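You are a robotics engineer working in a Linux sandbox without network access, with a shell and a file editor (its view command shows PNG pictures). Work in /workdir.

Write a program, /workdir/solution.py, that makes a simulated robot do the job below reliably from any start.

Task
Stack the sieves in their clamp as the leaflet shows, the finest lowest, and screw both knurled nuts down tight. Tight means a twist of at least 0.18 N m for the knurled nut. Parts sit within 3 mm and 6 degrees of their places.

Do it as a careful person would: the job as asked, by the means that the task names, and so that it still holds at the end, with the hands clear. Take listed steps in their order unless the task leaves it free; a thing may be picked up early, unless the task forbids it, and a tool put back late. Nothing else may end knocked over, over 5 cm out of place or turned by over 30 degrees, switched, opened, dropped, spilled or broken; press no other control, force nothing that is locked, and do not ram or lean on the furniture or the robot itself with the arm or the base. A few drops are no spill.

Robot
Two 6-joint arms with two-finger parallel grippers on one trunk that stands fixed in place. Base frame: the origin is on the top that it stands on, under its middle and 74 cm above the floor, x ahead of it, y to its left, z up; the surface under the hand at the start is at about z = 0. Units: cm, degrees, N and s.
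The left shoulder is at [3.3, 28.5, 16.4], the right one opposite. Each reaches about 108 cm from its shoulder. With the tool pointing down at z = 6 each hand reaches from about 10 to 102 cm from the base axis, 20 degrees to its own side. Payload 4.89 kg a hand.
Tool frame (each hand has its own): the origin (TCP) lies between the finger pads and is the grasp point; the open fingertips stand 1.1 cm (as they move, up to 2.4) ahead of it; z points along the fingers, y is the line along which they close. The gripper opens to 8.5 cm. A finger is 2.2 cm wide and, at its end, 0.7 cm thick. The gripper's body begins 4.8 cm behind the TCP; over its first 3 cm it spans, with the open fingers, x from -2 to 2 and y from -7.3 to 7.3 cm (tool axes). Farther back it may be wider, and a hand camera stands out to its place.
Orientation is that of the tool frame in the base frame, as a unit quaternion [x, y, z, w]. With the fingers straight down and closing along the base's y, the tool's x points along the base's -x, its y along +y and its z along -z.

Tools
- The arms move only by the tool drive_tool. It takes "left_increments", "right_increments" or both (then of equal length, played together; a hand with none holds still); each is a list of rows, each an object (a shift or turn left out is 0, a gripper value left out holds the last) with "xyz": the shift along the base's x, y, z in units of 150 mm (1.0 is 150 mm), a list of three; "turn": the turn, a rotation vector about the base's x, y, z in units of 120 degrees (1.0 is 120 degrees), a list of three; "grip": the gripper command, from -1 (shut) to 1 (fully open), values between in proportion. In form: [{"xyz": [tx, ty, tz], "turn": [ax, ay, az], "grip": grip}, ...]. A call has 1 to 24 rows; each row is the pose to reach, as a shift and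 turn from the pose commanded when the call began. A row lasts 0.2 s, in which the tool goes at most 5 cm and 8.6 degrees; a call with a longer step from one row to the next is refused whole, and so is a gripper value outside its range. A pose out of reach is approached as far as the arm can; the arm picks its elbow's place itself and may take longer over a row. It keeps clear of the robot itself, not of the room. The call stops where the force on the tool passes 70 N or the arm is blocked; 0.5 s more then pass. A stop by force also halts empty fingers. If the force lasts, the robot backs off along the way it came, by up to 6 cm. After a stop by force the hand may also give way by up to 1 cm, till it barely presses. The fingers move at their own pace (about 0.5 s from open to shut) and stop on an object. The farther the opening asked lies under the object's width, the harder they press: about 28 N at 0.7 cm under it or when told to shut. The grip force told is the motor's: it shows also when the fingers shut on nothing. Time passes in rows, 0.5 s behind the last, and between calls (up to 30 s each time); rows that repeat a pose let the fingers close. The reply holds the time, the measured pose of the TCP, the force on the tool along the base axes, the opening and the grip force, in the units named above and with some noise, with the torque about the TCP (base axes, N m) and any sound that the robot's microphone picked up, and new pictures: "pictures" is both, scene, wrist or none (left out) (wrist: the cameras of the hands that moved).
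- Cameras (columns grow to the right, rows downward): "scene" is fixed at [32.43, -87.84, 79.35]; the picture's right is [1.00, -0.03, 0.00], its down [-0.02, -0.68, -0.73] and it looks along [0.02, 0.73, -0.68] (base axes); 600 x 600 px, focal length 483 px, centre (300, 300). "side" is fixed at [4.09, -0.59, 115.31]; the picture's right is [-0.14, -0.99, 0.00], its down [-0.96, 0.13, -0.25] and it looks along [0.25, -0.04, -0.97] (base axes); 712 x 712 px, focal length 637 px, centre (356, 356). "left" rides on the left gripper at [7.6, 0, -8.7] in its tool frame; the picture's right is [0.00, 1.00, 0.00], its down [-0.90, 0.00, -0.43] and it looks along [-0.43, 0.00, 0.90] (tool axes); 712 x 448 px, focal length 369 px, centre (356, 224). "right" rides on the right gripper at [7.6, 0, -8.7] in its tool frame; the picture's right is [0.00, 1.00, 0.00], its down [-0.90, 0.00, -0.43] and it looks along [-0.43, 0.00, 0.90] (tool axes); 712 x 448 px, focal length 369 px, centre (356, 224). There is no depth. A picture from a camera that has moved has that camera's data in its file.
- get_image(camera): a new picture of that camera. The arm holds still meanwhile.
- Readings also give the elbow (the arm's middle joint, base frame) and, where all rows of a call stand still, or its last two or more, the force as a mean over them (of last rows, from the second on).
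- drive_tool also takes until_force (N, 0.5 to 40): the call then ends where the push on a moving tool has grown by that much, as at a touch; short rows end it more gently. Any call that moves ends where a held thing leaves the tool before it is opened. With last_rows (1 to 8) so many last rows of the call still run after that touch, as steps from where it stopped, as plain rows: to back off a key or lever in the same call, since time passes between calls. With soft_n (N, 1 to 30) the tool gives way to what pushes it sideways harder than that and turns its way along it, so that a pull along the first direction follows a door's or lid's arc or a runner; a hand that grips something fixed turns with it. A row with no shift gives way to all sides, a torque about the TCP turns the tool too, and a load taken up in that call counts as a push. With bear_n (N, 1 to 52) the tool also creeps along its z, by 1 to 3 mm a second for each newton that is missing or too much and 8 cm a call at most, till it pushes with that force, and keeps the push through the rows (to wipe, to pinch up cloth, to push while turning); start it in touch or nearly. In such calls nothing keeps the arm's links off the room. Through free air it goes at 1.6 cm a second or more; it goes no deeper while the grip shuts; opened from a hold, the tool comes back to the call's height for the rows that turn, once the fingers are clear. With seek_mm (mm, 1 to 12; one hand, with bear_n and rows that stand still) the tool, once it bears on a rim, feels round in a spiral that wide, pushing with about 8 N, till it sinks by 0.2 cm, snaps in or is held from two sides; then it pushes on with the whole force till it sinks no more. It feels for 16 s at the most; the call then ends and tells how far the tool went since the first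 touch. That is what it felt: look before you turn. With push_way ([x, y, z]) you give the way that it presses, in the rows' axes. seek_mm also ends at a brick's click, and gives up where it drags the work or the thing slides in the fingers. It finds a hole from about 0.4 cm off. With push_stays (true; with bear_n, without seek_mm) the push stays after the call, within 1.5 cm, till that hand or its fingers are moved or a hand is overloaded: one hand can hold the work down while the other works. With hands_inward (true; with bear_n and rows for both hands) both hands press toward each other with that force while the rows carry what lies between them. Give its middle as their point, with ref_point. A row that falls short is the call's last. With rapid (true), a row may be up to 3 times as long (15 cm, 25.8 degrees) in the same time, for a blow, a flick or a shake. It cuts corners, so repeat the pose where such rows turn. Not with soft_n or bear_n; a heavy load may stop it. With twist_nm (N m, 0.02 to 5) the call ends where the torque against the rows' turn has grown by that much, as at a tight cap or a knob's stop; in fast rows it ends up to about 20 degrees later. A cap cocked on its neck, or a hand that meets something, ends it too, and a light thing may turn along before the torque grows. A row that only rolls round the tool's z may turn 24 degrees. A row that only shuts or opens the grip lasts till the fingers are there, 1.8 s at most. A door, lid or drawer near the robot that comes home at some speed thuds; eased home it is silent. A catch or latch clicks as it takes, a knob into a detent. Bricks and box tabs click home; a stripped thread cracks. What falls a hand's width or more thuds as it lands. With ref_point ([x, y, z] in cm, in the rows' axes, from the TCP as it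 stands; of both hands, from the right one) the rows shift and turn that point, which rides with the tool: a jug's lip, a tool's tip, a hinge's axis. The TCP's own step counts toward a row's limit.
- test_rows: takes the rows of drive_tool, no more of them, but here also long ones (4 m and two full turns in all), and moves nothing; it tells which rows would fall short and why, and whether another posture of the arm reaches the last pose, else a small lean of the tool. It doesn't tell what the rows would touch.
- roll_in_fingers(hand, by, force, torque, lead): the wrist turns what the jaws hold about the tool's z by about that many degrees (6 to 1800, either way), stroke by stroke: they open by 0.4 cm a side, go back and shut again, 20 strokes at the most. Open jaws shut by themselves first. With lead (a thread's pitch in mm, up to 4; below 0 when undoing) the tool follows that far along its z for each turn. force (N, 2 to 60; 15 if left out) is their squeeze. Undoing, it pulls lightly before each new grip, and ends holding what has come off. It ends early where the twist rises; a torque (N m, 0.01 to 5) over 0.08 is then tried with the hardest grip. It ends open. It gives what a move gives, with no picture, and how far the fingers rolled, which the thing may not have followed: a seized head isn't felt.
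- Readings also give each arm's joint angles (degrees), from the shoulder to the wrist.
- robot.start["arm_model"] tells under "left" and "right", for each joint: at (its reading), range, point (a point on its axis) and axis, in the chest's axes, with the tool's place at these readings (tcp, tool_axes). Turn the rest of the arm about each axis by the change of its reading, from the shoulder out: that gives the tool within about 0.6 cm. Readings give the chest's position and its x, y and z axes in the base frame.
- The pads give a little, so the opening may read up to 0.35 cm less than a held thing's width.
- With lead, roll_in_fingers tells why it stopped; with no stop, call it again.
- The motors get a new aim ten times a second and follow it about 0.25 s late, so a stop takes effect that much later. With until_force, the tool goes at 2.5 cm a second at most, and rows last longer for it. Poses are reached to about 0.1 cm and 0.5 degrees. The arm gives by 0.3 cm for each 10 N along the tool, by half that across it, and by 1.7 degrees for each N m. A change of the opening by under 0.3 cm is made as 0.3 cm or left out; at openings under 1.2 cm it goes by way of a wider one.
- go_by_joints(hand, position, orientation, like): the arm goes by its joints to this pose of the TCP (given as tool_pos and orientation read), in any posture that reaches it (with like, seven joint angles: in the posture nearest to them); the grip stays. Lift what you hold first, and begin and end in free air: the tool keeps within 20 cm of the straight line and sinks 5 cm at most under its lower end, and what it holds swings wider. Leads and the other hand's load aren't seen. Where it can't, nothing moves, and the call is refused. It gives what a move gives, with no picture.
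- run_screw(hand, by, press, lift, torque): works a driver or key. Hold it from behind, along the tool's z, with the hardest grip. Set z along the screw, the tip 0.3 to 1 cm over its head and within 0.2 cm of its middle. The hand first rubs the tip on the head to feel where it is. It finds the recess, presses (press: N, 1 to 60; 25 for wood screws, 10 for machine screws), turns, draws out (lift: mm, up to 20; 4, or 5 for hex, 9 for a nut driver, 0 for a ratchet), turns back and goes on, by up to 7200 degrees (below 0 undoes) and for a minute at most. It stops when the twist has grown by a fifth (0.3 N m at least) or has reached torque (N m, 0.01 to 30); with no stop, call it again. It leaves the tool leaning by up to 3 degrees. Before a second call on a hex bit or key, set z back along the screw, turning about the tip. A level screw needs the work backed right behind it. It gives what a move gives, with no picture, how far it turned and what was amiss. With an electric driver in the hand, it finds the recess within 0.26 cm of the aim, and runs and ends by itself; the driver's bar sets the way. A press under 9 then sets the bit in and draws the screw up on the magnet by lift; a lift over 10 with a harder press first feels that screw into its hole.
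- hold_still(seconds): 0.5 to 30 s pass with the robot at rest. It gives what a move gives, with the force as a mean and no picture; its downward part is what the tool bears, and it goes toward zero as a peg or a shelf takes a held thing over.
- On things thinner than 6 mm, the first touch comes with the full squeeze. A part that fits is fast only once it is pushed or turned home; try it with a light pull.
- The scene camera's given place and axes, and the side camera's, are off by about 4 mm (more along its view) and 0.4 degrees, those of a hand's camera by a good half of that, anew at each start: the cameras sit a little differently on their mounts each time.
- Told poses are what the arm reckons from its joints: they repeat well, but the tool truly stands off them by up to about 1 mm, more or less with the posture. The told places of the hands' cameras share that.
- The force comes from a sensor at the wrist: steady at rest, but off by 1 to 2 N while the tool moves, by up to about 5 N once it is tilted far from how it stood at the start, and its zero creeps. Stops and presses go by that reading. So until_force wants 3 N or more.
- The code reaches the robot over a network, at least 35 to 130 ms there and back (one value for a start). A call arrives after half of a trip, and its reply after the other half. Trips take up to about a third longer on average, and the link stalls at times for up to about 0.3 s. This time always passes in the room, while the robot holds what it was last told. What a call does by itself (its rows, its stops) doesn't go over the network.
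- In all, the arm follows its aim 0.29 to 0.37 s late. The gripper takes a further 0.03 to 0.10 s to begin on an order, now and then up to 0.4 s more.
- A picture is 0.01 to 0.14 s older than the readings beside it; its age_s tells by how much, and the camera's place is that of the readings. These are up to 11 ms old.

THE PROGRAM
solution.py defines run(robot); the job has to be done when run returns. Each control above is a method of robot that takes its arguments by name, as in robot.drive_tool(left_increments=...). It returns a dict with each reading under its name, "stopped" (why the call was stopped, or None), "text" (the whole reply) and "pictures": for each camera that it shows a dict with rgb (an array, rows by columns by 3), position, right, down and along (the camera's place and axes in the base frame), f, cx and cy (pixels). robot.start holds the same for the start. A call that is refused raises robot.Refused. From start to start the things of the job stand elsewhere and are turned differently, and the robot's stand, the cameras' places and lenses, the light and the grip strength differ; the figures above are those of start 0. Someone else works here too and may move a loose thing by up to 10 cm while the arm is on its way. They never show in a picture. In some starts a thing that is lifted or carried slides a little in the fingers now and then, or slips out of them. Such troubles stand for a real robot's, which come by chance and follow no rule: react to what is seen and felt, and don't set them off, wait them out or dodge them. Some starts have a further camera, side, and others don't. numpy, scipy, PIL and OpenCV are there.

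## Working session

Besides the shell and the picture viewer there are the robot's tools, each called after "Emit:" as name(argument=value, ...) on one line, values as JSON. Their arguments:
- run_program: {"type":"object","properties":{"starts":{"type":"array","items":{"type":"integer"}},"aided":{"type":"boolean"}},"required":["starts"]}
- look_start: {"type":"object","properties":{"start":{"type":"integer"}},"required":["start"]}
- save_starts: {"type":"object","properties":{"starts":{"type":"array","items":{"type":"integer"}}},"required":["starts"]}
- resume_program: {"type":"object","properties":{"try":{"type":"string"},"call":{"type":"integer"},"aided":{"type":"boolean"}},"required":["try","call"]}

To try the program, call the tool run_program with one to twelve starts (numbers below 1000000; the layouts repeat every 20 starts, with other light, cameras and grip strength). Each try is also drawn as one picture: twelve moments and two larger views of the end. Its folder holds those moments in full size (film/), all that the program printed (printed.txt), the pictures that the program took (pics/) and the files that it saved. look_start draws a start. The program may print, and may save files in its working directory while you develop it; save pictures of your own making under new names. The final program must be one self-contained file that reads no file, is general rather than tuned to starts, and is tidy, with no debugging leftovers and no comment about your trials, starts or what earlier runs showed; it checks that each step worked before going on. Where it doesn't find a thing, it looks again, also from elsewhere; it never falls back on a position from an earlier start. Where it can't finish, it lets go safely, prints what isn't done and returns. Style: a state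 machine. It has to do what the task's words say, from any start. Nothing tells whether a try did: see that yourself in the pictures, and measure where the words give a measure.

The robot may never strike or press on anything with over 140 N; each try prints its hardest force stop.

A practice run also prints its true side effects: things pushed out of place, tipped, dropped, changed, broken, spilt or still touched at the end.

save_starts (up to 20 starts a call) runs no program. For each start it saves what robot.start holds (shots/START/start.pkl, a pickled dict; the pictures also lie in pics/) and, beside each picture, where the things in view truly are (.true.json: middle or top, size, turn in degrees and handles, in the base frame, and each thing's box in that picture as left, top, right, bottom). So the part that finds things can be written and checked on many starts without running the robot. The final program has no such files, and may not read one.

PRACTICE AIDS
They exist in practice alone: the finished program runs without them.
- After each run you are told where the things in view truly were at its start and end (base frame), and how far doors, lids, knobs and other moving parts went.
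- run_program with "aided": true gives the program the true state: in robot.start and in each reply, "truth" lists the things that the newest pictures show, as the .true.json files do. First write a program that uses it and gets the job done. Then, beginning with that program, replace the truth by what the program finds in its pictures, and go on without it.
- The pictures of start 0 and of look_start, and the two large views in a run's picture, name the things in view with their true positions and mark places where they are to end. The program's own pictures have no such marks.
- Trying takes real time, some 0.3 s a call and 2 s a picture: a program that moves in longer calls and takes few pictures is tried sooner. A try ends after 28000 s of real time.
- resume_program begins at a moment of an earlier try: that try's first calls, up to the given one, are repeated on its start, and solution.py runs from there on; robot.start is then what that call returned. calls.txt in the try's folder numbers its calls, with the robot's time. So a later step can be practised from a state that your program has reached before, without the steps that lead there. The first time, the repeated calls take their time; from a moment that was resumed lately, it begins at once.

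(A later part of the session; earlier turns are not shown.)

```bash
cd /workdir; ls; wc -l src/*.py; cat build.sh; ls runs | tail -30
```

```text
build.sh
dev
pics
runs
shots
solution.py
solution_v2.py
src
src_v1
src_v2
src_v3
src_v4
src_v5a
start0
truth.py
    92 src/a_head.py
   143 src/b_kin.py
   398 src/c_see.py
   239 src/d_find.py
   175 src/e_arm.py
   362 src/f_scene.py
   212 src/g_plan.py
   486 src/h_job.py
  2107 total
#!/bin/bash
# build.sh [dev [limit]]
cd /workdir
cat src/*.py > solution.py
if [ "$1" = dev ]; then
printf "\n_LIMIT=${2:-2400}\n_QUICK=${3:-0}\n_STATES='wake survey search seek approach hover grasp grasp_tumbled drag set_aside carry stack fit_bar fit_on_stud screw release inspect recover raise_clamp revisit regrasp finish give_up'.split()\n" >> solution.py
cat dev/harness.py >> solution.py
fi
python -c "import ast;ast.parse(open('/workdir/solution.py').read())"
026_start214
026_start218
026_start219
027_start196
027_start300
027_start301
027_start302
027_start303
027_start304
027_start305
027_start306
027_start307
027_start308
027_start309
027_start310
028_start307
029_start307
030_start307
031_start0
031_start10
031_start11
031_start12
031_start16
031_start18
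031_start2
031_start3
031_start4
031_start7
031_start8
031_start9
```

```bash
cd /workdir; cat src/a_head.py src/f_scene.py
```

```text
"""Stack the sieves in their clamp, fit bar and washers, and screw both nuts down tight.

Units are cm, degrees and N in the robot's base frame. A hand pose is
[x, y, z, heading, tilt]: the fingers always close along a level line, the heading
is the way the hand camera faces, and a positive tilt leans the fingertips that way.
"""
import itertools
from contextlib import suppress
from dataclasses import dataclass, field, replace
from functools import cached_property, partial

import cv2
import numpy as np
from scipy.spatial.transform import Rotation

# ---------------------------------------------------------------- the kit

SIEVES = ("purple", "blue", "teal", "green", "yellow", "orange", "red")  # finest first
STACK = ("pan",) + SIEVES + ("lid",)
STEPS = STACK + ("bar", "washer", "washer", "nut", "nut")


@dataclass(frozen=True)
class Shape:
    radius: float  # what it takes up on the table
    height: float
    width: float  # between the pads
    waist: float  # height over its underside of the middle of what the pads bear on
    pinch: float  # and of the fingertips
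    opening: float  # of the fingers as they come and go
    walls: tuple = ()  # of a round part: cylinders as radius, from and to; a hollow runs downward


BORE, SPIGOT, LID_TOP, KNOB = 2.5, 0.65, 1.07, 1.18
BAR_HALF, HOLE, COLLAR = 8.5, 0.45, 0.6
CUP = Shape(2.79, 2.6, 5.6, 1.8, 1.0, 7.0, ((2.45, 0, SPIGOT), (2.79, SPIGOT, 2.6), (BORE, 2.6, 0.71)))
SHAPES = {
    **{name: CUP for name in ("pan",) + SIEVES},
    "lid": Shape(2.73, 2.4, 2.4, 1.85, 1.3, 4.2, ((2.45, 0, SPIGOT), (2.79, SPIGOT, LID_TOP), (KNOB, LID_TOP, 2.4))),
    "bar": Shape(1.3, 1.4, 2.6, 0.85, 0.3, 4.4),
    "washer": Shape(1.09, 1.0, 2.2, 0.62, 0.25, 3.8, ((1.09, 0, 1.0), (HOLE, 1.0, 0))),
    "nut": Shape(1.45, 1.6, 2.9, 0.98, 0.35, 4.5, ((0.9, 0, COLLAR), (1.45, COLLAR, 1.6), (HOLE, 1.6, 0))),
}
LID_BY_RIM = replace(SHAPES["lid"], width=CUP.width, waist=0.86, opening=CUP.opening)
BASE_HALF, BASE_TOP, RING, RING_TOP, FLOOR = (9.47, 4.98), 1.8, 3.06, 2.6, 1.9
SPAN, POST, SHOULDER, STUD, STUD_TOP = 7.0, 0.74, 20.4, 0.375, 23.8
LYING = 101.8  # the lean of a fallen clamp, which rests on an edge of its base and the tips of its studs
PITCH = 2.0  # of the stack
THREAD = 1.25  # mm a turn
TWISTS = (0.28, 0.25, 0.22)  # N m; the task asks for 0.18, and a weak grip may not pass the first on

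UP = np.array([0.0, 0.0, 1.0])


class Setback(Exception):
    """A step did not work out; it may be tried again."""


class Bump(Setback):
    """An arm ran into something."""


class Stuck(Exception):
    """The job cannot go on."""


def wrap(angle, period=360.0):
    return (angle + period / 2) % period - period / 2


def unit(angle):
    """Level unit vector(s) at a bearing."""
    a = np.radians(angle)
    return np.stack([np.cos(a), np.sin(a), np.zeros_like(a)], -1)


def bearing(v):
    return np.degrees(np.arctan2(v[..., 1], v[..., 0]))


def norm(v):
    return np.linalg.norm(v, axis=-1)


def dot(a, b):
    return (a * b).sum(-1)


def at_height(point, z):
    return np.array([point[0], point[1], z], float)


# ---------------------------------------------------------------- what is known of the table

SEATS = {**{kind: FLOOR + PITCH * i for i, kind in enumerate(STACK)},  # heights of the undersides
         "bar": SHOULDER, "washer": SHOULDER + 1.4, "nut": SHOULDER + 2.4}
NUT_START = 23.6  # where a nut meets the thread
CLOSE = 32.0  # from nearer than this a label can be read
TILTS = (0, 15, -15, 25, -25, 35, -35, 45, -45, -55, -65)  # of a hand at the table; its camera limits the forward ones
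COMPASS = np.arange(0.0, 360, 5)


def part_balls(kind, origin, axes):
    radius = SHAPES[kind].radius
    spots = np.linspace(-7.3, 7.3, 9)[:, None] * unit(0.0) if kind == "bar" else max(radius - 1.3, 0) * unit(np.arange(0.0, 360, 45))
    size = min(radius, 1.35)
    return np.column_stack([origin + (spots + size * UP) @ axes.T, np.full(len(spots), size)])


def part_corners(kind, origin, axes):
    """Points round a part."""
    shape = SHAPES[kind]
    plan = (shape.radius + 0.15) * unit(np.arange(0.0, 360, 20))
    plan[:, 0] += np.sign(plan[:, 0]) * (BAR_HALF - 0.5) * (kind == "bar")
    return origin + np.vstack([plan, plan + shape.height * UP]) @ axes.T


@dataclass(eq=False)
class Part:
    kind: str
    origin: np.ndarray  # the middle of its underside
    angle: float = None  # the bearing of a sieve's label or of the bar's length
    merit: float = 0.0
    blank: list = field(default_factory=list)  # the sides from which a sieve showed no label
    set_aside: int = 0
    dragged: int = 0
    tumbled: bool = False  # it does not stand upright on the table
    up: np.ndarray = field(default_factory=UP.copy)  # its axis

    @property
    def shape(self):
        return LID_BY_RIM if self.kind == "lid" and self.tumbled else SHAPES[self.kind]

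    def lay(self, fit):
        """Take on the posture of a fit; what is nearly level counts as level, and a washer has no wrong side."""
        shape, up = SHAPES[self.kind], fit.axes[:, 2]
        foot = at_height(fit.origin + up * shape.height / 2, fit.origin[2] - depth_below(shape, up))
        up = up * np.sign(up[2]) if self.kind == "washer" else up
        self.up = UP * np.sign(up[2]) if norm(up[:2]) < 0.18 else up
        foot[2] *= foot[2] > 0.5
        self.origin, self.tumbled = resting(shape, foot, self.up), self.up[2] < 1 or foot[2] > 0
        self.angle, self.blank = None, []

    def pitch(self, heading):
        """How far it leans towards a heading."""
        return np.degrees(np.arctan2(dot(self.up, unit(heading)), self.up[2]))

    def axes(self, heading):
        """Its axes with x towards a heading along which it leans."""
        return leaned(level_axes(heading), 0, self.pitch(heading))

    def lies_in(self, view):
        """Whether a view shows a tumbled part as it is thought to lie."""
        outline = partial(tumbled_outline, self.shape.walls)
        return refine(view, outline, self.origin, self.axes(bearing(self.up)), (0.1, 0.1, 0.1, 2, 2, 0)).found > 0.4

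    def headings(self):
        """Those with which the fingers close squarely on it."""
        if self.kind != "bar" and abs(self.up[2]) == 1:
            return COMPASS
        return (self.angle if self.kind == "bar" else bearing(self.up)) + np.array([0.0, 180])

    def prism(self):
        shape = self.shape
        if self.kind == "bar":
            return prism(self.origin, shape.height, half=(BAR_HALF, shape.radius), angle=self.angle)
        radius = np.hypot(shape.radius, norm(self.up[:2]) * shape.height / 2)
        return prism(self.origin + self.up * shape.height / 2, self.origin[2] + depth_below(shape, -self.up), radius)

    def balls(self):
        return part_balls(self.kind, self.origin, self.axes(self.headings()[0]))[None]

    def corners(self):
        return part_corners(self.kind, self.origin, self.axes(self.headings()[0]))

    def likely_angle(self):
        """The known angle; for a label not yet seen, the unseen side that is most towards the robot."""
        if self.angle is not None:
            return self.angle
        sides = 180 + np.array([0.0, 40, -40, 80, -80, 120, -120, 180])
        return next((a for a in sides if all(abs(wrap(a - seen)) > 60 for seen in self.blank)), sides[0])

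    def covers(self, point):
        return prism_gap(np.array([[*at_height(point, 0.3), 0]]), [self.prism()]) < 0.6


@dataclass
class Hold:
    """How a part sits in the fingers: its origin and axes in the tool frame, its angle from its own x."""
    part: Part
    offset: np.ndarray
    axes: np.ndarray
    angle: float = None
    found: float = 0.0

    @property
    def tilt(self):
        return np.degrees(np.arctan2(self.axes[2, 0], -self.axes[2, 2]))

    def frame(self, tcp, tool):
        return tcp + tool @ self.offset, tool @ self.axes

    def measure(self, view):
        """Fit the part again: it has stayed, slid down, turned between the pads, or shifted as well."""
        origin, axes = self.frame(view.tcp, view.tool)
        lever = self.part.shape.waist * UP
        outline, pivot = posed(OUTLINES[self.part.kind], -lever), origin + axes @ lever
        fit = refine(view, outline, pivot, axes, (0.03, 0.03, 0, 0, 0, 0), (2, 1.5))
        rivals = [fit_height(view, outline, pivot, axes)]
        if self.part.kind not in ("lid", "washer", "nut"):
            rivals += [refine(view, outline, pivot, leaned(axes, 0, pitch), (0.03, 0.03, 0.03, 0, 2, 0)) for pitch in (-6, -3, 3, 6)]
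        for rival in sorted(rivals, key=lambda rival: rival.found):
            changed = norm(rival.origin - pivot) > 0.15 or norm(rival.axes[:, 0] - axes[:, 0]) > np.radians(1.8)
            if changed and rival.found > fit.found + 0.05:
                fit = rival
        if fit.found < self.found - 0.25:
            shifts = grid(1.2, 0.1) @ axes.T[[0, 2, 1]]
            starts = [best_shift(view, outline, pivot, leaned(axes, 0, pitch), shifts) for pitch in (0, -8, 8, -16, 16)]
            rival = max((refine(view, outline, *start, (0.2, 0.05, 0.5, 0, 3, 0)) for start in starts), key=lambda f: f.found)
            if rival.found > max(fit.found + 0.15, self.found - 0.15):
                fit = rival
        self.offset, self.axes = (fit.origin - fit.axes @ lever - view.tcp) @ view.tool, view.tool.T @ fit.axes
        self.read_label(view, 20)

    def read_label(self, view, doubt):
        """Correct a sieve's angle, by so many degrees at the most."""
        label = label_bearing(view, *self.frame(view.tcp, view.tool)) if self.part.kind in SIEVES else None
        if label is not None and (self.angle is None or abs(wrap(label - self.angle)) <= doubt):
            self.angle = label

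    def hand_pose(self, origin, heading):
        """The pose that has the part standing level at this place."""
        hand = pose(origin, heading, self.tilt)
        hand[:3] -= tool_axes(hand) @ self.offset
        return hand

    def table_pose(self, spot, heading):
        """The pose that has the part on the table, as nearly level as the hand can lean."""
        hand = pose(spot, heading, np.clip(self.tilt, min(TILTS), max(TILTS)))
        hand[:3] = resting(self.part.shape, spot, tool_axes(hand) @ self.axes[:, 2]) - tool_axes(hand) @ self.offset
        return hand

    def balls(self):
        return part_balls(self.part.kind, self.offset, self.axes)

    def corners(self, view):
        return part_corners(self.part.kind, *self.frame(view.tcp, view.tool))


def things_in(view, kinds, low, high):
    """The parts of these kinds that a view shows on a patch of the table."""
    plan, robot = Plan(view, low, high), arm_foot("left") + arm_foot("right") + CAMERA_STAND[:1]
    parts = [Part(kind, fit.origin, fit.angle if kind in ("bar", "clamp", "fallen") else None, merit)
             for kind in kinds for fit, merit in sightings(view, plan, kind)
             if prism_gap(np.array([[*fit.origin, 0]]), robot) > 0.8]
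    return sorted(parts, key=lambda part: -part.merit)


def without_rivals(parts):
    """Of parts that claim the same place, the likeliest."""
    kept = []
    for part in sorted(parts, key=lambda part: -part.merit):
        if not any(other.covers(part.origin) or part.covers(other.origin) for other in kept):
            kept.append(part)
    return kept


class Scene:
    def __init__(self):
        self.clamp = None
        self.fallen = False  # the clamp lies on its side, and its place is the one where it will stand
        self.leaflet = [prism((66, 0), 27, half=(14, 45))]
        self.loose = []
        self.placed = []  # pairs of kind and place along the clamp
        self.mirages = []  # where a close look did not bear out a far one

    def to_do(self):
        return STEPS[len(self.placed):]

    def missing(self):
        """The kinds of which fewer are known than are needed."""
        known = [part.kind for part in self.loose]
        return [kind for kind in dict.fromkeys(self.to_do()) if known.count(kind) < self.to_do().count(kind)]

    def tumbled(self):
        return [part for part in self.loose if part.tumbled]

    def free_places(self, kind):
        places = (SPAN, -SPAN) if kind in ("washer", "nut") else (0.0,)
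        return [x for x in places if (kind, x) not in self.placed]

    def seat(self, kind, x, z=None):
        return self.clamp.origin + self.clamp.axes @ [x, 0, SEATS[kind] if z is None else z]

    def front(self):
        """The bearing of the clamp's long side that faces the robot."""
        return 180 + wrap(self.clamp.angle - 90, 180)

    def stack_top(self):
        stacked = [kind for kind, _ in self.placed if kind in STACK]
        return SEATS[stacked[-1]] + SHAPES[stacked[-1]].height if stacked else 0.0

    def barred(self):
        return len(self.placed) > len(STACK)

    # obstacles

    def fixtures(self, arm):
        return WALL + CAMERA_STAND + arm_foot(arm.other.side) + self.leaflet

    def posts(self):
        return [prism(self.seat("bar", x), top, radius) for x in (SPAN, -SPAN)
                for top, radius in ((SHOULDER, POST), (STUD_TOP, STUD))]

    def standing(self):
        centre, angle = self.clamp.origin, self.clamp.angle
        prisms = [prism(centre, BASE_TOP, half=BASE_HALF, angle=angle), prism(centre, max(self.stack_top(), RING_TOP), RING)]
        return prisms + self.posts() + [prism(centre, STUD_TOP + 0.7, 1.5, (SPAN, 0), angle, SHOULDER)] * self.barred()

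    def lying(self):
        origin, axes = self.clamp.origin, self.clamp.axes
        posts = origin + fallen_posts(np.arange(3, STUD_TOP, 1.2)) @ axes.T
        base = prism(origin + axes @ [0, 7.2, 0], 10.2, half=(BASE_HALF[0], 2.2), angle=self.clamp.angle)
        return [base] + [prism(point, point[2] + POST, POST + 0.2) for point in posts]

    def on_table(self, without=None):
        return (self.lying() if self.fallen else self.standing()) + [part.prism() for part in self.loose if part is not without]

    def for_travel(self, arm):
        """Loose parts may have been moved, so all the table counts as taken up to their height."""
        prisms = self.fixtures(arm) + [prism((30, -5), CUP.height, half=(40, 70))] + [part.prism() for part in self.tumbled()]
        if self.fallen:
            prisms += self.lying()
        elif self.clamp is not None:
            prisms += [prism(self.clamp.origin, STUD_TOP + 0.7, 1.5 if self.barred() else POST, (SPAN, 0), self.clamp.angle),
                       prism(self.clamp.origin, self.stack_top(), CUP.radius)]
        return prisms

    def in_the_way(self):
        """The loose parts where a fallen clamp is to stand."""
        return [part for part in self.loose if self.fallen and prism_gap(part.balls(), self.standing()) < 0.7]

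    # learning from views

    def believable(self, part):
        on_leaflet = prism_gap(np.array([[*part.origin, 0]]), self.leaflet[:1]) < 0
        in_stack = self.placed and norm((part.origin - self.clamp.origin)[:2]) < RING
        mirage = part.merit < 0.65 and any(norm(part.origin - spot) < 1.5 for spot in self.mirages)
        return not (on_leaflet or in_stack or mirage or any(other.covers(part.origin) for other in self.tumbled()))

    def take_stock(self, sighted):
        """Rebuild the list of loose parts from what several far views showed."""
        merged = []
        for part in sorted(filter(self.believable, sighted), key=lambda part: -part.merit):
            same = next((p for p in merged if p.kind == part.kind and norm(p.origin - part.origin) < 1.5), None)
            if same is None:
                merged.append(Part(part.kind, part.origin, part.angle, part.merit))
            else:
                same.merit += part.merit / 2
        clamp = max((p for p in merged if p.kind not in STEPS), key=lambda p: p.merit, default=None)
        if clamp is not None:
            self.fallen = clamp.kind == "fallen"
            self.clamp = Fit(clamp.origin, level_axes(clamp.angle if self.fallen else wrap(clamp.angle + 90, 180) - 90))
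        self.loose = self.tumbled()
        for part in without_rivals([p for p in merged if p.kind in STEPS]):
            if part.kind in self.missing():
                self.loose.append(part)

    def update(self, view, centre, reach):
        """Correct the loose parts round a place from a view; returns those that it shows."""
        low, high = np.maximum(centre[:2] - reach, BENCH[0]), np.minimum(centre[:2] + reach, BENCH[1])
        news = without_rivals(filter(self.believable, things_in(view, dict.fromkeys(self.to_do()), low, high)))
        pairs = [(norm(new.origin - old.origin), new, old) for new in news for old in self.loose if new.kind == old.kind and not old.tumbled]
        seen = []
        for gap, new, old in sorted(pairs, key=lambda pair: pair[0]):
            if old not in seen and new in news and (gap < 1.5 or (new.merit > 0.45 and gap < 16)):
                if gap > 1.0:
                    old.angle, old.blank = None, []
                old.origin, old.angle = new.origin, new.angle if new.kind == "bar" else old.angle
                seen.append(old)
                news.remove(new)
        for new in news:
            if new.merit > 0.5 and new.kind in self.missing():
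                self.loose.append(new)
                seen.append(new)
        for part in seen:
            if part.kind in SIEVES and norm(view.eye - part.origin) < CLOSE:
                label = label_bearing(view, part.origin, np.eye(3))
                part.angle = part.angle if label is None else label
                part.blank += [bearing(view.eye - part.origin)] * (label is None)
        return seen + [part for part in self.tumbled() if part.lies_in(view)]

    def unexplained(self, view, kind):
        """The view with the known parts blanked, but for sieves where one of another colour is sought."""
        view.open_to_view = view.hiding(*(part.corners() for part in self.loose if not {kind, part.kind} <= set(SIEVES)))
        return view

    def strays(self, view, kind):
        """Patches of a kind's colour that nothing known accounts for, on the part of the table that the hands reach."""
        known = self.leaflet + arm_foot("left") + arm_foot("right") + [self.standing()[0 if STUFF[kind] == "grey" else 1]]
        heaps = Plan(self.unexplained(view, kind), (8, BENCH[0][1]), BENCH[1] - (0, 3)).heaps(kind)
        return [place for place in heaps if prism_gap(np.array([[*place, 0]]), known) > 0.8]

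    def refit_clamp(self, view, load=None):
        """Measure the clamp afresh; returns how far it stood from where it was thought to be."""
        tops = {x: posed(tip_outline, (x, 0, STUD_TOP)) for x in (SPAN, -SPAN) if self.barred()}
        tops |= {x: posed(OUTLINES[kind], (x, 0, SEATS[kind])) for kind, x in self.placed if x}

        def outline(eye):
            if self.fallen:
                return fallen_outline(eye)
            return np.vstack([clamp_outline(eye, self.stack_top(), self.barred()), *(top(eye) for top in tops.values())])

        mask = view.hiding(load.corners(view)) if load else None
        level = level_axes(self.clamp.angle)
        before = self.seat("bar", 0)
        for reach, step, turns in ((0.6, 0.15, (-1.5, 0, 1.5)), (11.0, 0.3, np.arange(-21.0, 22, 3))):
            origin, axes = best_shift(view, outline, at_height(before, 0), level, grid(reach, step), turns, mask)
            fit = refine(view, outline, origin, axes, (0.5, 0.5, 0, 0.2, 0.2, 3), (5, 3, 2, 1.5), mask)
            if fit.found > 0.55 and fit.in_view > 0.15:
                self.clamp = fit
                return norm(self.seat("bar", 0) - before)
        raise Setback("the clamp does not show where it should")

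    def rim(self, view, load):
        """The middle of the rim that the held part is to sit in."""
        below = self.placed[-1][0] if self.placed else None
        outline = ring_outline if below is None else pan_rim_outline if below == "pan" else sieve_rim_outline
        guess = self.seat("pan", 0, SEATS.get(below, 0.0))
        fit = fit_place(view, outline, guess, 0.4, 0.05, (2, 1.5), view.hiding(load.corners(view)))
        return fit.origin if fit.found > 0.5 and fit.in_view > 0.15 else guess

    def stud_tip(self, view, x, load):
        """The middle of a stud's end face, in a list that is empty where the view does not show it."""
        fit = fit_place(view, tip_outline, self.seat("bar", x, STUD_TOP), 0.3, 0.03, (1.5, 1, 1), view.hiding(load.corners(view)))
        return [fit.origin] * int(fit.found > 0.35 and fit.in_view > 0.6)

    def part_at_seat(self, view, kind, x):
        """A part in its place, or else caught somewhere above it; None where the view shows neither."""
        outline, seat, axes = OUTLINES[kind], self.seat(kind, x), level_axes(self.clamp.angle)
        fit = refine(view, outline, *best_shift(view, outline, seat, axes, grid(0.75, 0.075)), (0.3, 0.3, 0.3, 3, 3, 1))
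        if fit.found > 0.5 and self.is_home(fit, kind, x):
            return fit
        perch = SPIGOT if kind in STACK else STUD_TOP - SEATS[kind]
        leans = [(0, 0), (0, 6), (0, -6)] + [(10, 0), (-10, 0), (0, 12), (0, -12)] * (kind != "bar")
        fits = [refine(view, outline, *best_shift(view, outline, seat + share * perch * UP, leaned(axes, *lean), grid(1.8, 0.15)),
                       (0.3, 0.3, 0.5, 4, 4, 2)) for share in (0.3, 0.7, 1.0) for lean in leans]
        return max((f for f in fits if f.found > 0.6 and f.origin[2] > seat[2] - 0.45), key=lambda f: f.found, default=None)

    def is_home(self, fit, kind, x):
        miss = fit.origin - self.seat(kind, x)
        return norm(miss[:2]) < 0.8 and abs(miss[2]) < 0.35 and fit.lean < 5
```

```bash
cd /workdir; cat src/h_job.py | head -420
```

```text
# ---------------------------------------------------------------- the job

MOST_STATES, MOST_SURVEYS = 120, 4  # for one step
MOST_BUMPS = 3
OVERVIEW = (("right", 38, -40), ("left", 38, 26), ("left", 40, 4), ("right", 40, -18))
FURTHER_VIEWS = (("right", 30, -18), ("right", 32, -56), ("right", 47, -36), ("left", 30, 14), ("left", 34, 48), ("left", 47, 20))
CLEAR = 30.4  # the hand's height when it is free of the clamp


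class Job:
    """A state machine: each state is a method that returns the next one."""

    def __init__(self, robot):
        self.link = Link(robot)
        self.arms = {side: Arm(self.link, side) for side in MIRROR}
        self.arms["left"].other, self.arms["right"].other = self.arms["right"], self.arms["left"]
        self.scene = Scene()
        self.planner = Planner(self.scene)
        self.move = None
        self.states = self.surveys = self.bumps = 0

    def run(self):
        state = self.wake
        while state:
            self.states += 1
            try:
                if self.states == MOST_STATES:
                    raise Stuck("one step takes too many tries")
                if self.bumps == MOST_BUMPS:
                    self.bumps = 0
                    raise Stuck("something unseen is in the arms' way")
                state = state()
            except Setback as why:
                print(f"setback: {why}")
                self.bumps += isinstance(why, Bump)
                state = self.recover
            except Stuck as why:
                print(f"stopped: {why}; not done: {', '.join(self.scene.to_do()) or 'parking the arms'}")
                state = self.give_up

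    # moving about

    def free_way(self, arm, goal, opening=None, onward=()):
        way = arm.route(goal, self.scene.for_travel(arm), arm.tool() if opening is None else hand_balls(opening))
        return way if way and arm.reaches([*way, *onward], opening) else None

    def travel(self, arm, goal, opening=None, look=False, onward=()):
        """Go to a pose, provided that the hand can also go onward from it."""
        way, aims = self.free_way(arm, goal, opening, onward), [(arm, p) for p in (goal, *onward)]
        if way is None:
            self.planner.ruled_out.append(aims[-1])
            raise Setback(f"the {arm.side} arm has no free way")
        try:
            return arm.follow(way, opening, look)
        except Bump:
            self.planner.blocked += aims
            raise

    def park(self, arm):
        goal = self.planner.parked(arm)
        if norm(arm.pose()[:3] - goal[:3]) > 2:
            self.travel(arm, goal, None if arm.load else OPEN)

    def overview(self, side, x, y):
        """A view straight down from high up; the fingers in it show how the camera sits."""
        arm = self.arms[side]
        if norm(arm.other.pose()[:2] - (x, y)) < 32:
            self.park(arm.other)
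        view = self.travel(arm, pose((x, y, 37), 0, -25), OPEN, look=True)
        if arm.camera.matched < 0.75:
            fitted = fitted_camera(self.link.readings["pictures"][side], view.table_colour())
            arm.camera = max(fitted, arm.camera, key=lambda camera: camera.matched)
        return arm.view(self.link.readings)

    def close_views(self, spot):
        """Two views of a spot from well apart, or as many as can be had."""
        views = []
        for arm, lookout in self.planner.lookouts(self.arms.values(), spot):
            if len(views) < 2 and all(norm(view.eye - eyes(lookout)) > 9 for view in views):
                self.park(arm.other)
                if self.free_way(arm, lookout, OPEN):
                    views.append(self.travel(arm, lookout, OPEN, look=True))
        return views

    # states: finding the parts

    def wake(self):
        for arm in self.arms.values():
            arm.rise(37, opening=OPEN)
        return self.survey

    def survey(self):
        """Look the table over, from further places too while something is missing."""
        scene = self.scene
        self.surveys += 1
        if self.surveys > MOST_SURVEYS:
            raise Stuck(f"no {scene.to_do()[0] if scene.clamp else 'clamp'} stands in view and within reach")
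        self.planner.ruled_out.clear()
        kinds = list(dict.fromkeys(scene.to_do())) + ["clamp"] * (not scene.placed)
        views = [self.overview(*place) for place in OVERVIEW]
        scene.leaflet = leaflet_prisms(views)
        sighted = []
        while views:
            sighted += things_in(views.pop(), kinds, *BENCH)
        scene.take_stock(sighted)
        kinds += ["fallen"] * (scene.clamp is None or scene.fallen)
        for place in FURTHER_VIEWS:
            if scene.clamp is None or scene.missing():
                sighted += things_in(self.overview(*place), kinds, *BENCH)
                scene.take_stock(sighted)
        if scene.clamp and not scene.fallen and scene.to_do()[0] not in [part.kind for part in scene.loose]:
            return partial(self.seek, Part(scene.to_do()[0], scene.clamp.origin))
        return self.approach

    def search(self):
        """Look round the place where the part was, from higher up."""
        arm, part = self.move.arm, self.move.part
        for height in (17, 30):
            if part in self.scene.update(arm.rise(height, look=True), part.origin, 16):
                return self.approach
        self.scene.mirages.append(part.origin)
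        return self.survey

    def seek(self, part):
        """Find a round part that may have fallen, whichever way up it lies."""
        scene, tried = self.scene, []
        scene.loose = [other for other in scene.loose if other is not part]
        places = sorted(OVERVIEW + FURTHER_VIEWS, key=lambda place: norm(part.origin[:2] - place[1:]))
        for place in places if part.shape.walls else ():
            for spot in scene.strays(self.overview(*place), part.kind)[:2]:
                if all(norm(spot - other) > 2 for other in tried):
                    tried.append(spot)
                    fit = posture([scene.unexplained(view, part.kind) for view in self.close_views(spot)], part.kind, spot)
                    if fit is not None:
                        part.lay(fit)
                        scene.loose.append(part)
                        return self.approach
        return self.approach

    def approach(self):
        """Choose the arm and the grasp for the next step."""
        if not self.scene.to_do():
            return self.finish
        if self.scene.fallen and not self.scene.in_the_way():
            return self.raise_clamp
        move = self.scene.clamp and self.planner.next_move(self.arms.values())
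        if move is None:
            return self.survey
        self.move = move
        return self.hover if move.drawn_to is None else self.drag

    def hover(self):
        """Hover over the part till a fresh look agrees with the plan."""
        move = self.move
        self.park(move.arm.other)
        view = self.travel(move.arm, raised(move.pick, HOVER), move.part.shape.opening, True, [move.pick])
        if move.part not in self.scene.update(view, move.part.origin, 12):
            return partial(self.seek, move.part) if move.part.tumbled else self.search
        fresh = self.planner.next_move([move.arm])
        if fresh is None or fresh.drawn_to is not None:
            return self.approach
        self.move, change = fresh, near_heading(fresh.pick, move.pick) - move.pick
        if norm(change[:3]) > 0.6 or norm(change[3:]) > 11:
            return self.hover
        return self.grasp_tumbled if fresh.part.tumbled else self.grasp

    # states: taking a part

    def grasp(self):
        arm, part, pick = self.move.arm, self.move.part, self.move.pick
        shape, outline = part.shape, OUTLINES[part.kind]
        touched = arm.feel([raised(pick, HOVER - 0.5), pick], 0.5, 5.0)
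        fit = fit_on_table(arm.look(), outline, part.origin, pick[3], 0.45)
        if touched or fit.found < 0.45 or norm(fit.origin - part.origin) > 0.35:
            arm.rise(pick[2] + HOVER)
            return self.approach
        pick = pick + [*(fit.origin - part.origin), 0, 0]
        part.origin = fit.origin
        arm.follow([pick])
        view = arm.grip(shape.width - 1.0, look=True)
        fit = refine(view, outline, part.origin, level_axes(pick[3]), (0.2, 0.2, 0, 0, 0, 0), (3, 2, 1.5))
        hold = arm.load = Hold(part, (fit.origin - view.tcp) @ view.tool, view.tool.T @ fit.axes,
                               None if part.angle is None else part.angle - pick[3], fit.found)
        if not arm.holds():
            raise Setback(f"the fingers missed the {part.kind}")
        self.scene.loose.remove(part)
        self.move.taken = True
        hold.read_label(view, 180)
        arm.rise(pick[2] + HOVER)
        unread = part.kind in SIEVES and hold.angle is None and part.set_aside < 2
        return self.set_aside if self.move.place is None or unread else self.carry

    def grasp_tumbled(self):
        """Take a part as the close views showed it, to stand it up; one that lies upside down takes two goes."""
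        arm, part, pick = self.move.arm, self.move.part, self.move.pick
        arm.feel([raised(pick, HOVER - 0.5), pick], 0.5, 5.0)
        self.scene.loose.remove(part)
        self.move.taken, arm.load = True, hold_from(part, arm.pose())
        arm.grip(part.shape.width - 1.0)
        if not arm.holds():
            raise Setback(f"the fingers missed the {part.kind}")
        arm.rise(pick[2] + HOVER)
        return self.set_aside

    def drag(self):
        """Set the shut fingertips on a part that lies too close to something to be taken, and draw it into the open."""
        move, arm, part = self.move, self.move.arm, self.move.part
        self.park(arm.other)
        self.travel(arm, raised(move.pick, HOVER), 0.0, onward=[move.pick, move.drawn_to])
        arm.feel([raised(move.pick, -0.2)], 0.2)
        arm.wipe(move.drawn_to - move.pick, 4.0)
        arm.rise(move.pick[2] + HOVER)
        self.planner.ruled_out.append((arm, move.pick))
        part.dragged += 1
        return partial(self.seek, part)

    def check_hold(self, view):
        arm = self.move.arm
        if not arm.holds():
            raise Setback(f"the {self.move.part.kind} slipped out of the fingers")
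        if not arm.load.part.tumbled:
            arm.load.measure(view)

    def set_aside(self):
        """Stand the held part on a free spot, from where it can be taken squarely."""
        arm, part = self.move.arm, self.move.part
        hold, (spot, heading) = arm.load, self.planner.spot(arm)
        goal = hold.table_pose(spot, heading)
        self.check_hold(self.travel(arm, raised(goal, HOVER), look=True, onward=[goal]))
        goal = hold.table_pose(spot, heading)
        arm.feel([raised(goal, HOVER), raised(goal, -0.4)], 0.22)
        arm.let_go()
        self.move.taken = False
        part.origin, part.angle, part.blank = spot, None if hold.angle is None else hold.angle + heading, []
        part.set_aside += 1
        self.scene.loose.append(part)
        arm.rise(goal[2] + HOVER)
        return partial(self.seek, part) if part.tumbled or part.set_aside > 1 else self.approach

    # states: fitting a part

    def over_seat(self, z):
        move = self.move
        return move.arm.load.hand_pose(self.scene.seat(move.part.kind, move.place, z), move.heading)

    def askew(self):
        """The turn that is missing for a sieve's label to face the front, or for the bar to lie along the clamp."""
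        move, hold = self.move, self.move.arm.load
        if move.part.kind in SIEVES and hold.angle is not None:
            return wrap(self.scene.front() - hold.angle - move.heading)
        return wrap(self.scene.clamp.angle - move.heading, 180) if move.part.kind == "bar" else 0.0

    def settle_heading(self):
        """Take that turn into the plan; returns whether the hand then has room at the clamp."""
        move = self.move
        move.heading += self.askew()
        return np.isfinite(self.planner.clamp_cost(move.arm, move.arm.load, move.place, [move.heading])[0])

    def carry(self):
        """Bring the part over the clamp and measure both; the bar waits to one side, to leave the studs in view."""
        move, arm, kind = self.move, self.move.arm, self.move.part.kind
        self.settle_heading()
        goal = self.over_seat(ENTRY)
        goal[:3] += 4.0 * unit(goal[3] + 90) * (kind == "bar")
        view = self.travel(arm, goal, look=True, onward=[self.over_seat(SEATS[kind])])
        self.check_hold(view)
        if self.scene.refit_clamp(view, arm.load) > 0.7:
            return self.carry
        if not self.settle_heading() or abs(arm.load.tilt) > (2.5 if kind == "nut" else 12):
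            return self.set_aside
        return self.stack if kind in STACK else self.fit_bar if kind == "bar" else self.fit_on_stud

    def underside(self):
        """The height of the highest point of the held part's underside, from a fresh look."""
        arm, kind = self.move.arm, self.move.part.kind
        self.check_hold(arm.look())
        origin, axes = arm.load.frame(*arm.frame())
        return origin[2] + abs(axes[2, 0]) * (SPAN if kind == "bar" else SHAPES[kind].radius)

    def sink(self, aim, end, stride, force=4.0):
        """Lower the part by feel, to a height at the most; an aim is a place and a heading."""
        self.move.arm.feel([self.move.arm.load.hand_pose(at_height(aim[0], end), aim[1])], stride, force)
        return self.underside()

    def probe(self, aim, start, end, stride):
        """Lift the part to a height, move it over an aim and lower it there."""
        arm = self.move.arm
        over = arm.load.hand_pose(at_height(aim[0], start), aim[1])
        arm.follow([raised(arm.pose(), max(over[2] - arm.pose()[2], 0)), over])
        return self.sink(aim, end, stride)

    def find_way_in(self, aims, end, inside, stride):
        """Try aim after aim over a stud till the part sinks under a height."""
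        for aim in aims:
            if self.probe(aim, STUD_TOP + 0.6, end, stride) < inside:
                return aim
        raise Setback(f"the {self.move.part.kind} does not go over the stud")

    def stack(self):
        """Go down between the posts and seat the part in the rim under it; under a light push its chamfer centres it."""
        move, arm, seat = self.move, self.move.arm, SEATS[self.move.part.kind]
        view = arm.follow([self.over_seat(ENTRY), self.over_seat(seat + 2.0)], look=True)
        self.check_hold(view)
        centre = self.scene.rim(view, arm.load)
        for shift in grid(0.3, 0.3):
            if abs(self.askew()) > 2 and not self.settle_heading():
                break
            gap = self.probe((centre + shift, move.heading), seat + 1.3, seat - 0.7, 0.15) - seat
            for _ in range(2):
                if 0.25 < gap < 1.0:
                    arm.bear(5.5)
                    gap = self.underside() - seat
            if gap < -0.5 or abs(arm.load.tilt) > 12:
                break
            if gap <= 0.25 and abs(self.askew()) < 4:
                return self.release
        raise Setback(f"the {move.part.kind} does not find its seat")

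    def stud_tip(self, x, offsets):
        """Measure a stud's tip with the held part at these offsets from it, ahead and aside; further ahead if need be."""
        arm, heading, scene = self.move.arm, self.move.heading, self.scene
        for further in (0, 1.5, 3.0):
            tips = []
            for ahead, aside in offsets:
                over = scene.seat("bar", x, STUD_TOP) + level_axes(heading) @ [ahead + further, aside, 4.0]
                way = self.free_way(arm, arm.load.hand_pose(over, heading))
                if way:
                    view = arm.follow(way, look=True)
                    self.check_hold(view)
                    if further:
                        scene.refit_clamp(view, arm.load)
                    tips += scene.stud_tip(view, x, arm.load)
            if tips:
                return np.mean(tips, 0)
        raise Setback("the tip of the stud does not show")

    def fit_bar(self):
        """Pass both holes over the studs; the aims shift each end sideways, and the bar lengthwise."""
        heading = self.move.heading
        behind = -SPAN * np.sign(dot(self.scene.clamp.axes[:, 0], unit(heading)))
        front, back = (self.stud_tip(x, ((5.5, 3.7), (5.5, -3.7))) for x in (-behind, behind))
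        heading = self.move.heading = bearing(front - back)
        shifts = sorted(itertools.product((0, 0.1, -0.1), repeat=3), key=norm)
        aims = [((front + back) / 2 + level_axes(heading) @ [along, (a + b) / 2, 0], heading + np.degrees((a - b) / (2 * SPAN)))
                for along, a, b in shifts]
        self.move.arm.follow([self.over_seat(ENTRY)])
        return self.slide_down(self.find_way_in(aims, STUD_TOP - 0.55, STUD_TOP - 0.35, 0.06))

    def fit_on_stud(self):
        """Pass a washer over its stud, or set a nut on the start of the thread."""
        move = self.move
        tip = self.stud_tip(move.place, ((0, 0),))
        aims = [(tip + shift, move.heading) for shift in grid(0.2, 0.1)]
        if move.part.kind == "nut":
            self.find_way_in(aims, NUT_START - 0.4, NUT_START + 0.1, 0.08)
            return self.screw
        return self.slide_down(self.find_way_in(aims, STUD_TOP - 0.7, STUD_TOP - 0.45, 0.08))

    def slide_down(self, aim):
        seat = SEATS[self.move.part.kind]
        for force in (4.0, 5.5, 7.0):
            if self.sink(aim, seat - 0.5, 0.18, force) < seat + 0.3:
                return self.release
        self.move.arm.let_go()
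        return self.inspect

    def screw(self):
        """Run the nut down, watching that it sinks, till the twist rises to what is asked."""
        arm, twists = self.move.arm, list(TWISTS)
        nut, _ = arm.load.frame(*arm.frame())
        arm.load = None
        while twists:
            stop = self.link.call("roll_in_fingers", hand=arm.side, by=1800, lead=THREAD, torque=twists[0])["stopped"] or ""
            if "nothing" in stop:
                arm.grip(SHAPES["nut"].opening)
                break
            before, nut = nut, fit_height(arm.look(), nut_outline, nut, np.eye(3)).origin
            seated = nut[2] < SEATS["nut"] + 0.25
            if seated and "twist" in stop:
                self.move.fitted = True
                return self.inspect
            if nut[2] > before[2] - 0.1:
                twists = twists[1:] * int(seated)
        raise Setback("the nut does not come down tight")

    def release(self):
        self.move.arm.let_go()
        self.move.fitted = True
        return self.inspect

    def inspect(self):
        """See, with the hand just above it, whether the part sits in its place."""
        move, scene, kind = self.move, self.scene, self.move.part.kind
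        seat = scene.seat(kind, move.place)
        hand = pick_poses(Part(kind, seat), move.arm.pose()[3:4], 0)[0]
        fit = scene.part_at_seat(move.arm.rise(hand[2] + 3.5, look=True), kind, move.place)
        if fit is not None and not (scene.is_home(fit, kind, move.place) and (move.fitted or kind != "nut")):
            move.part.origin, move.fitted = fit.origin, False
            return self.regrasp
        move.taken, placed = False, fit is not None or move.fitted
        if placed:
            scene.placed.append((kind, move.place))
            self.states = self.surveys = 0
        move.arm.rise(CLEAR)
        return self.approach if placed else partial(self.seek, move.part)

    # states: putting things right

    def recover(self):
        """Back out of whatever went wrong and take the step up again."""
        move, clamp = self.move, self.scene.clamp
        if move is None:
            return self.wake
        arm, kind = move.arm, move.part.kind
        if arm.load and not arm.holds():
            arm.let_go()
        here = arm.pose()
        arm.rise(CLEAR if norm((here[:3] - clamp.origin)[:2]) < SPAN + 2 else 9)
        if arm.load:
            return self.set_aside
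```

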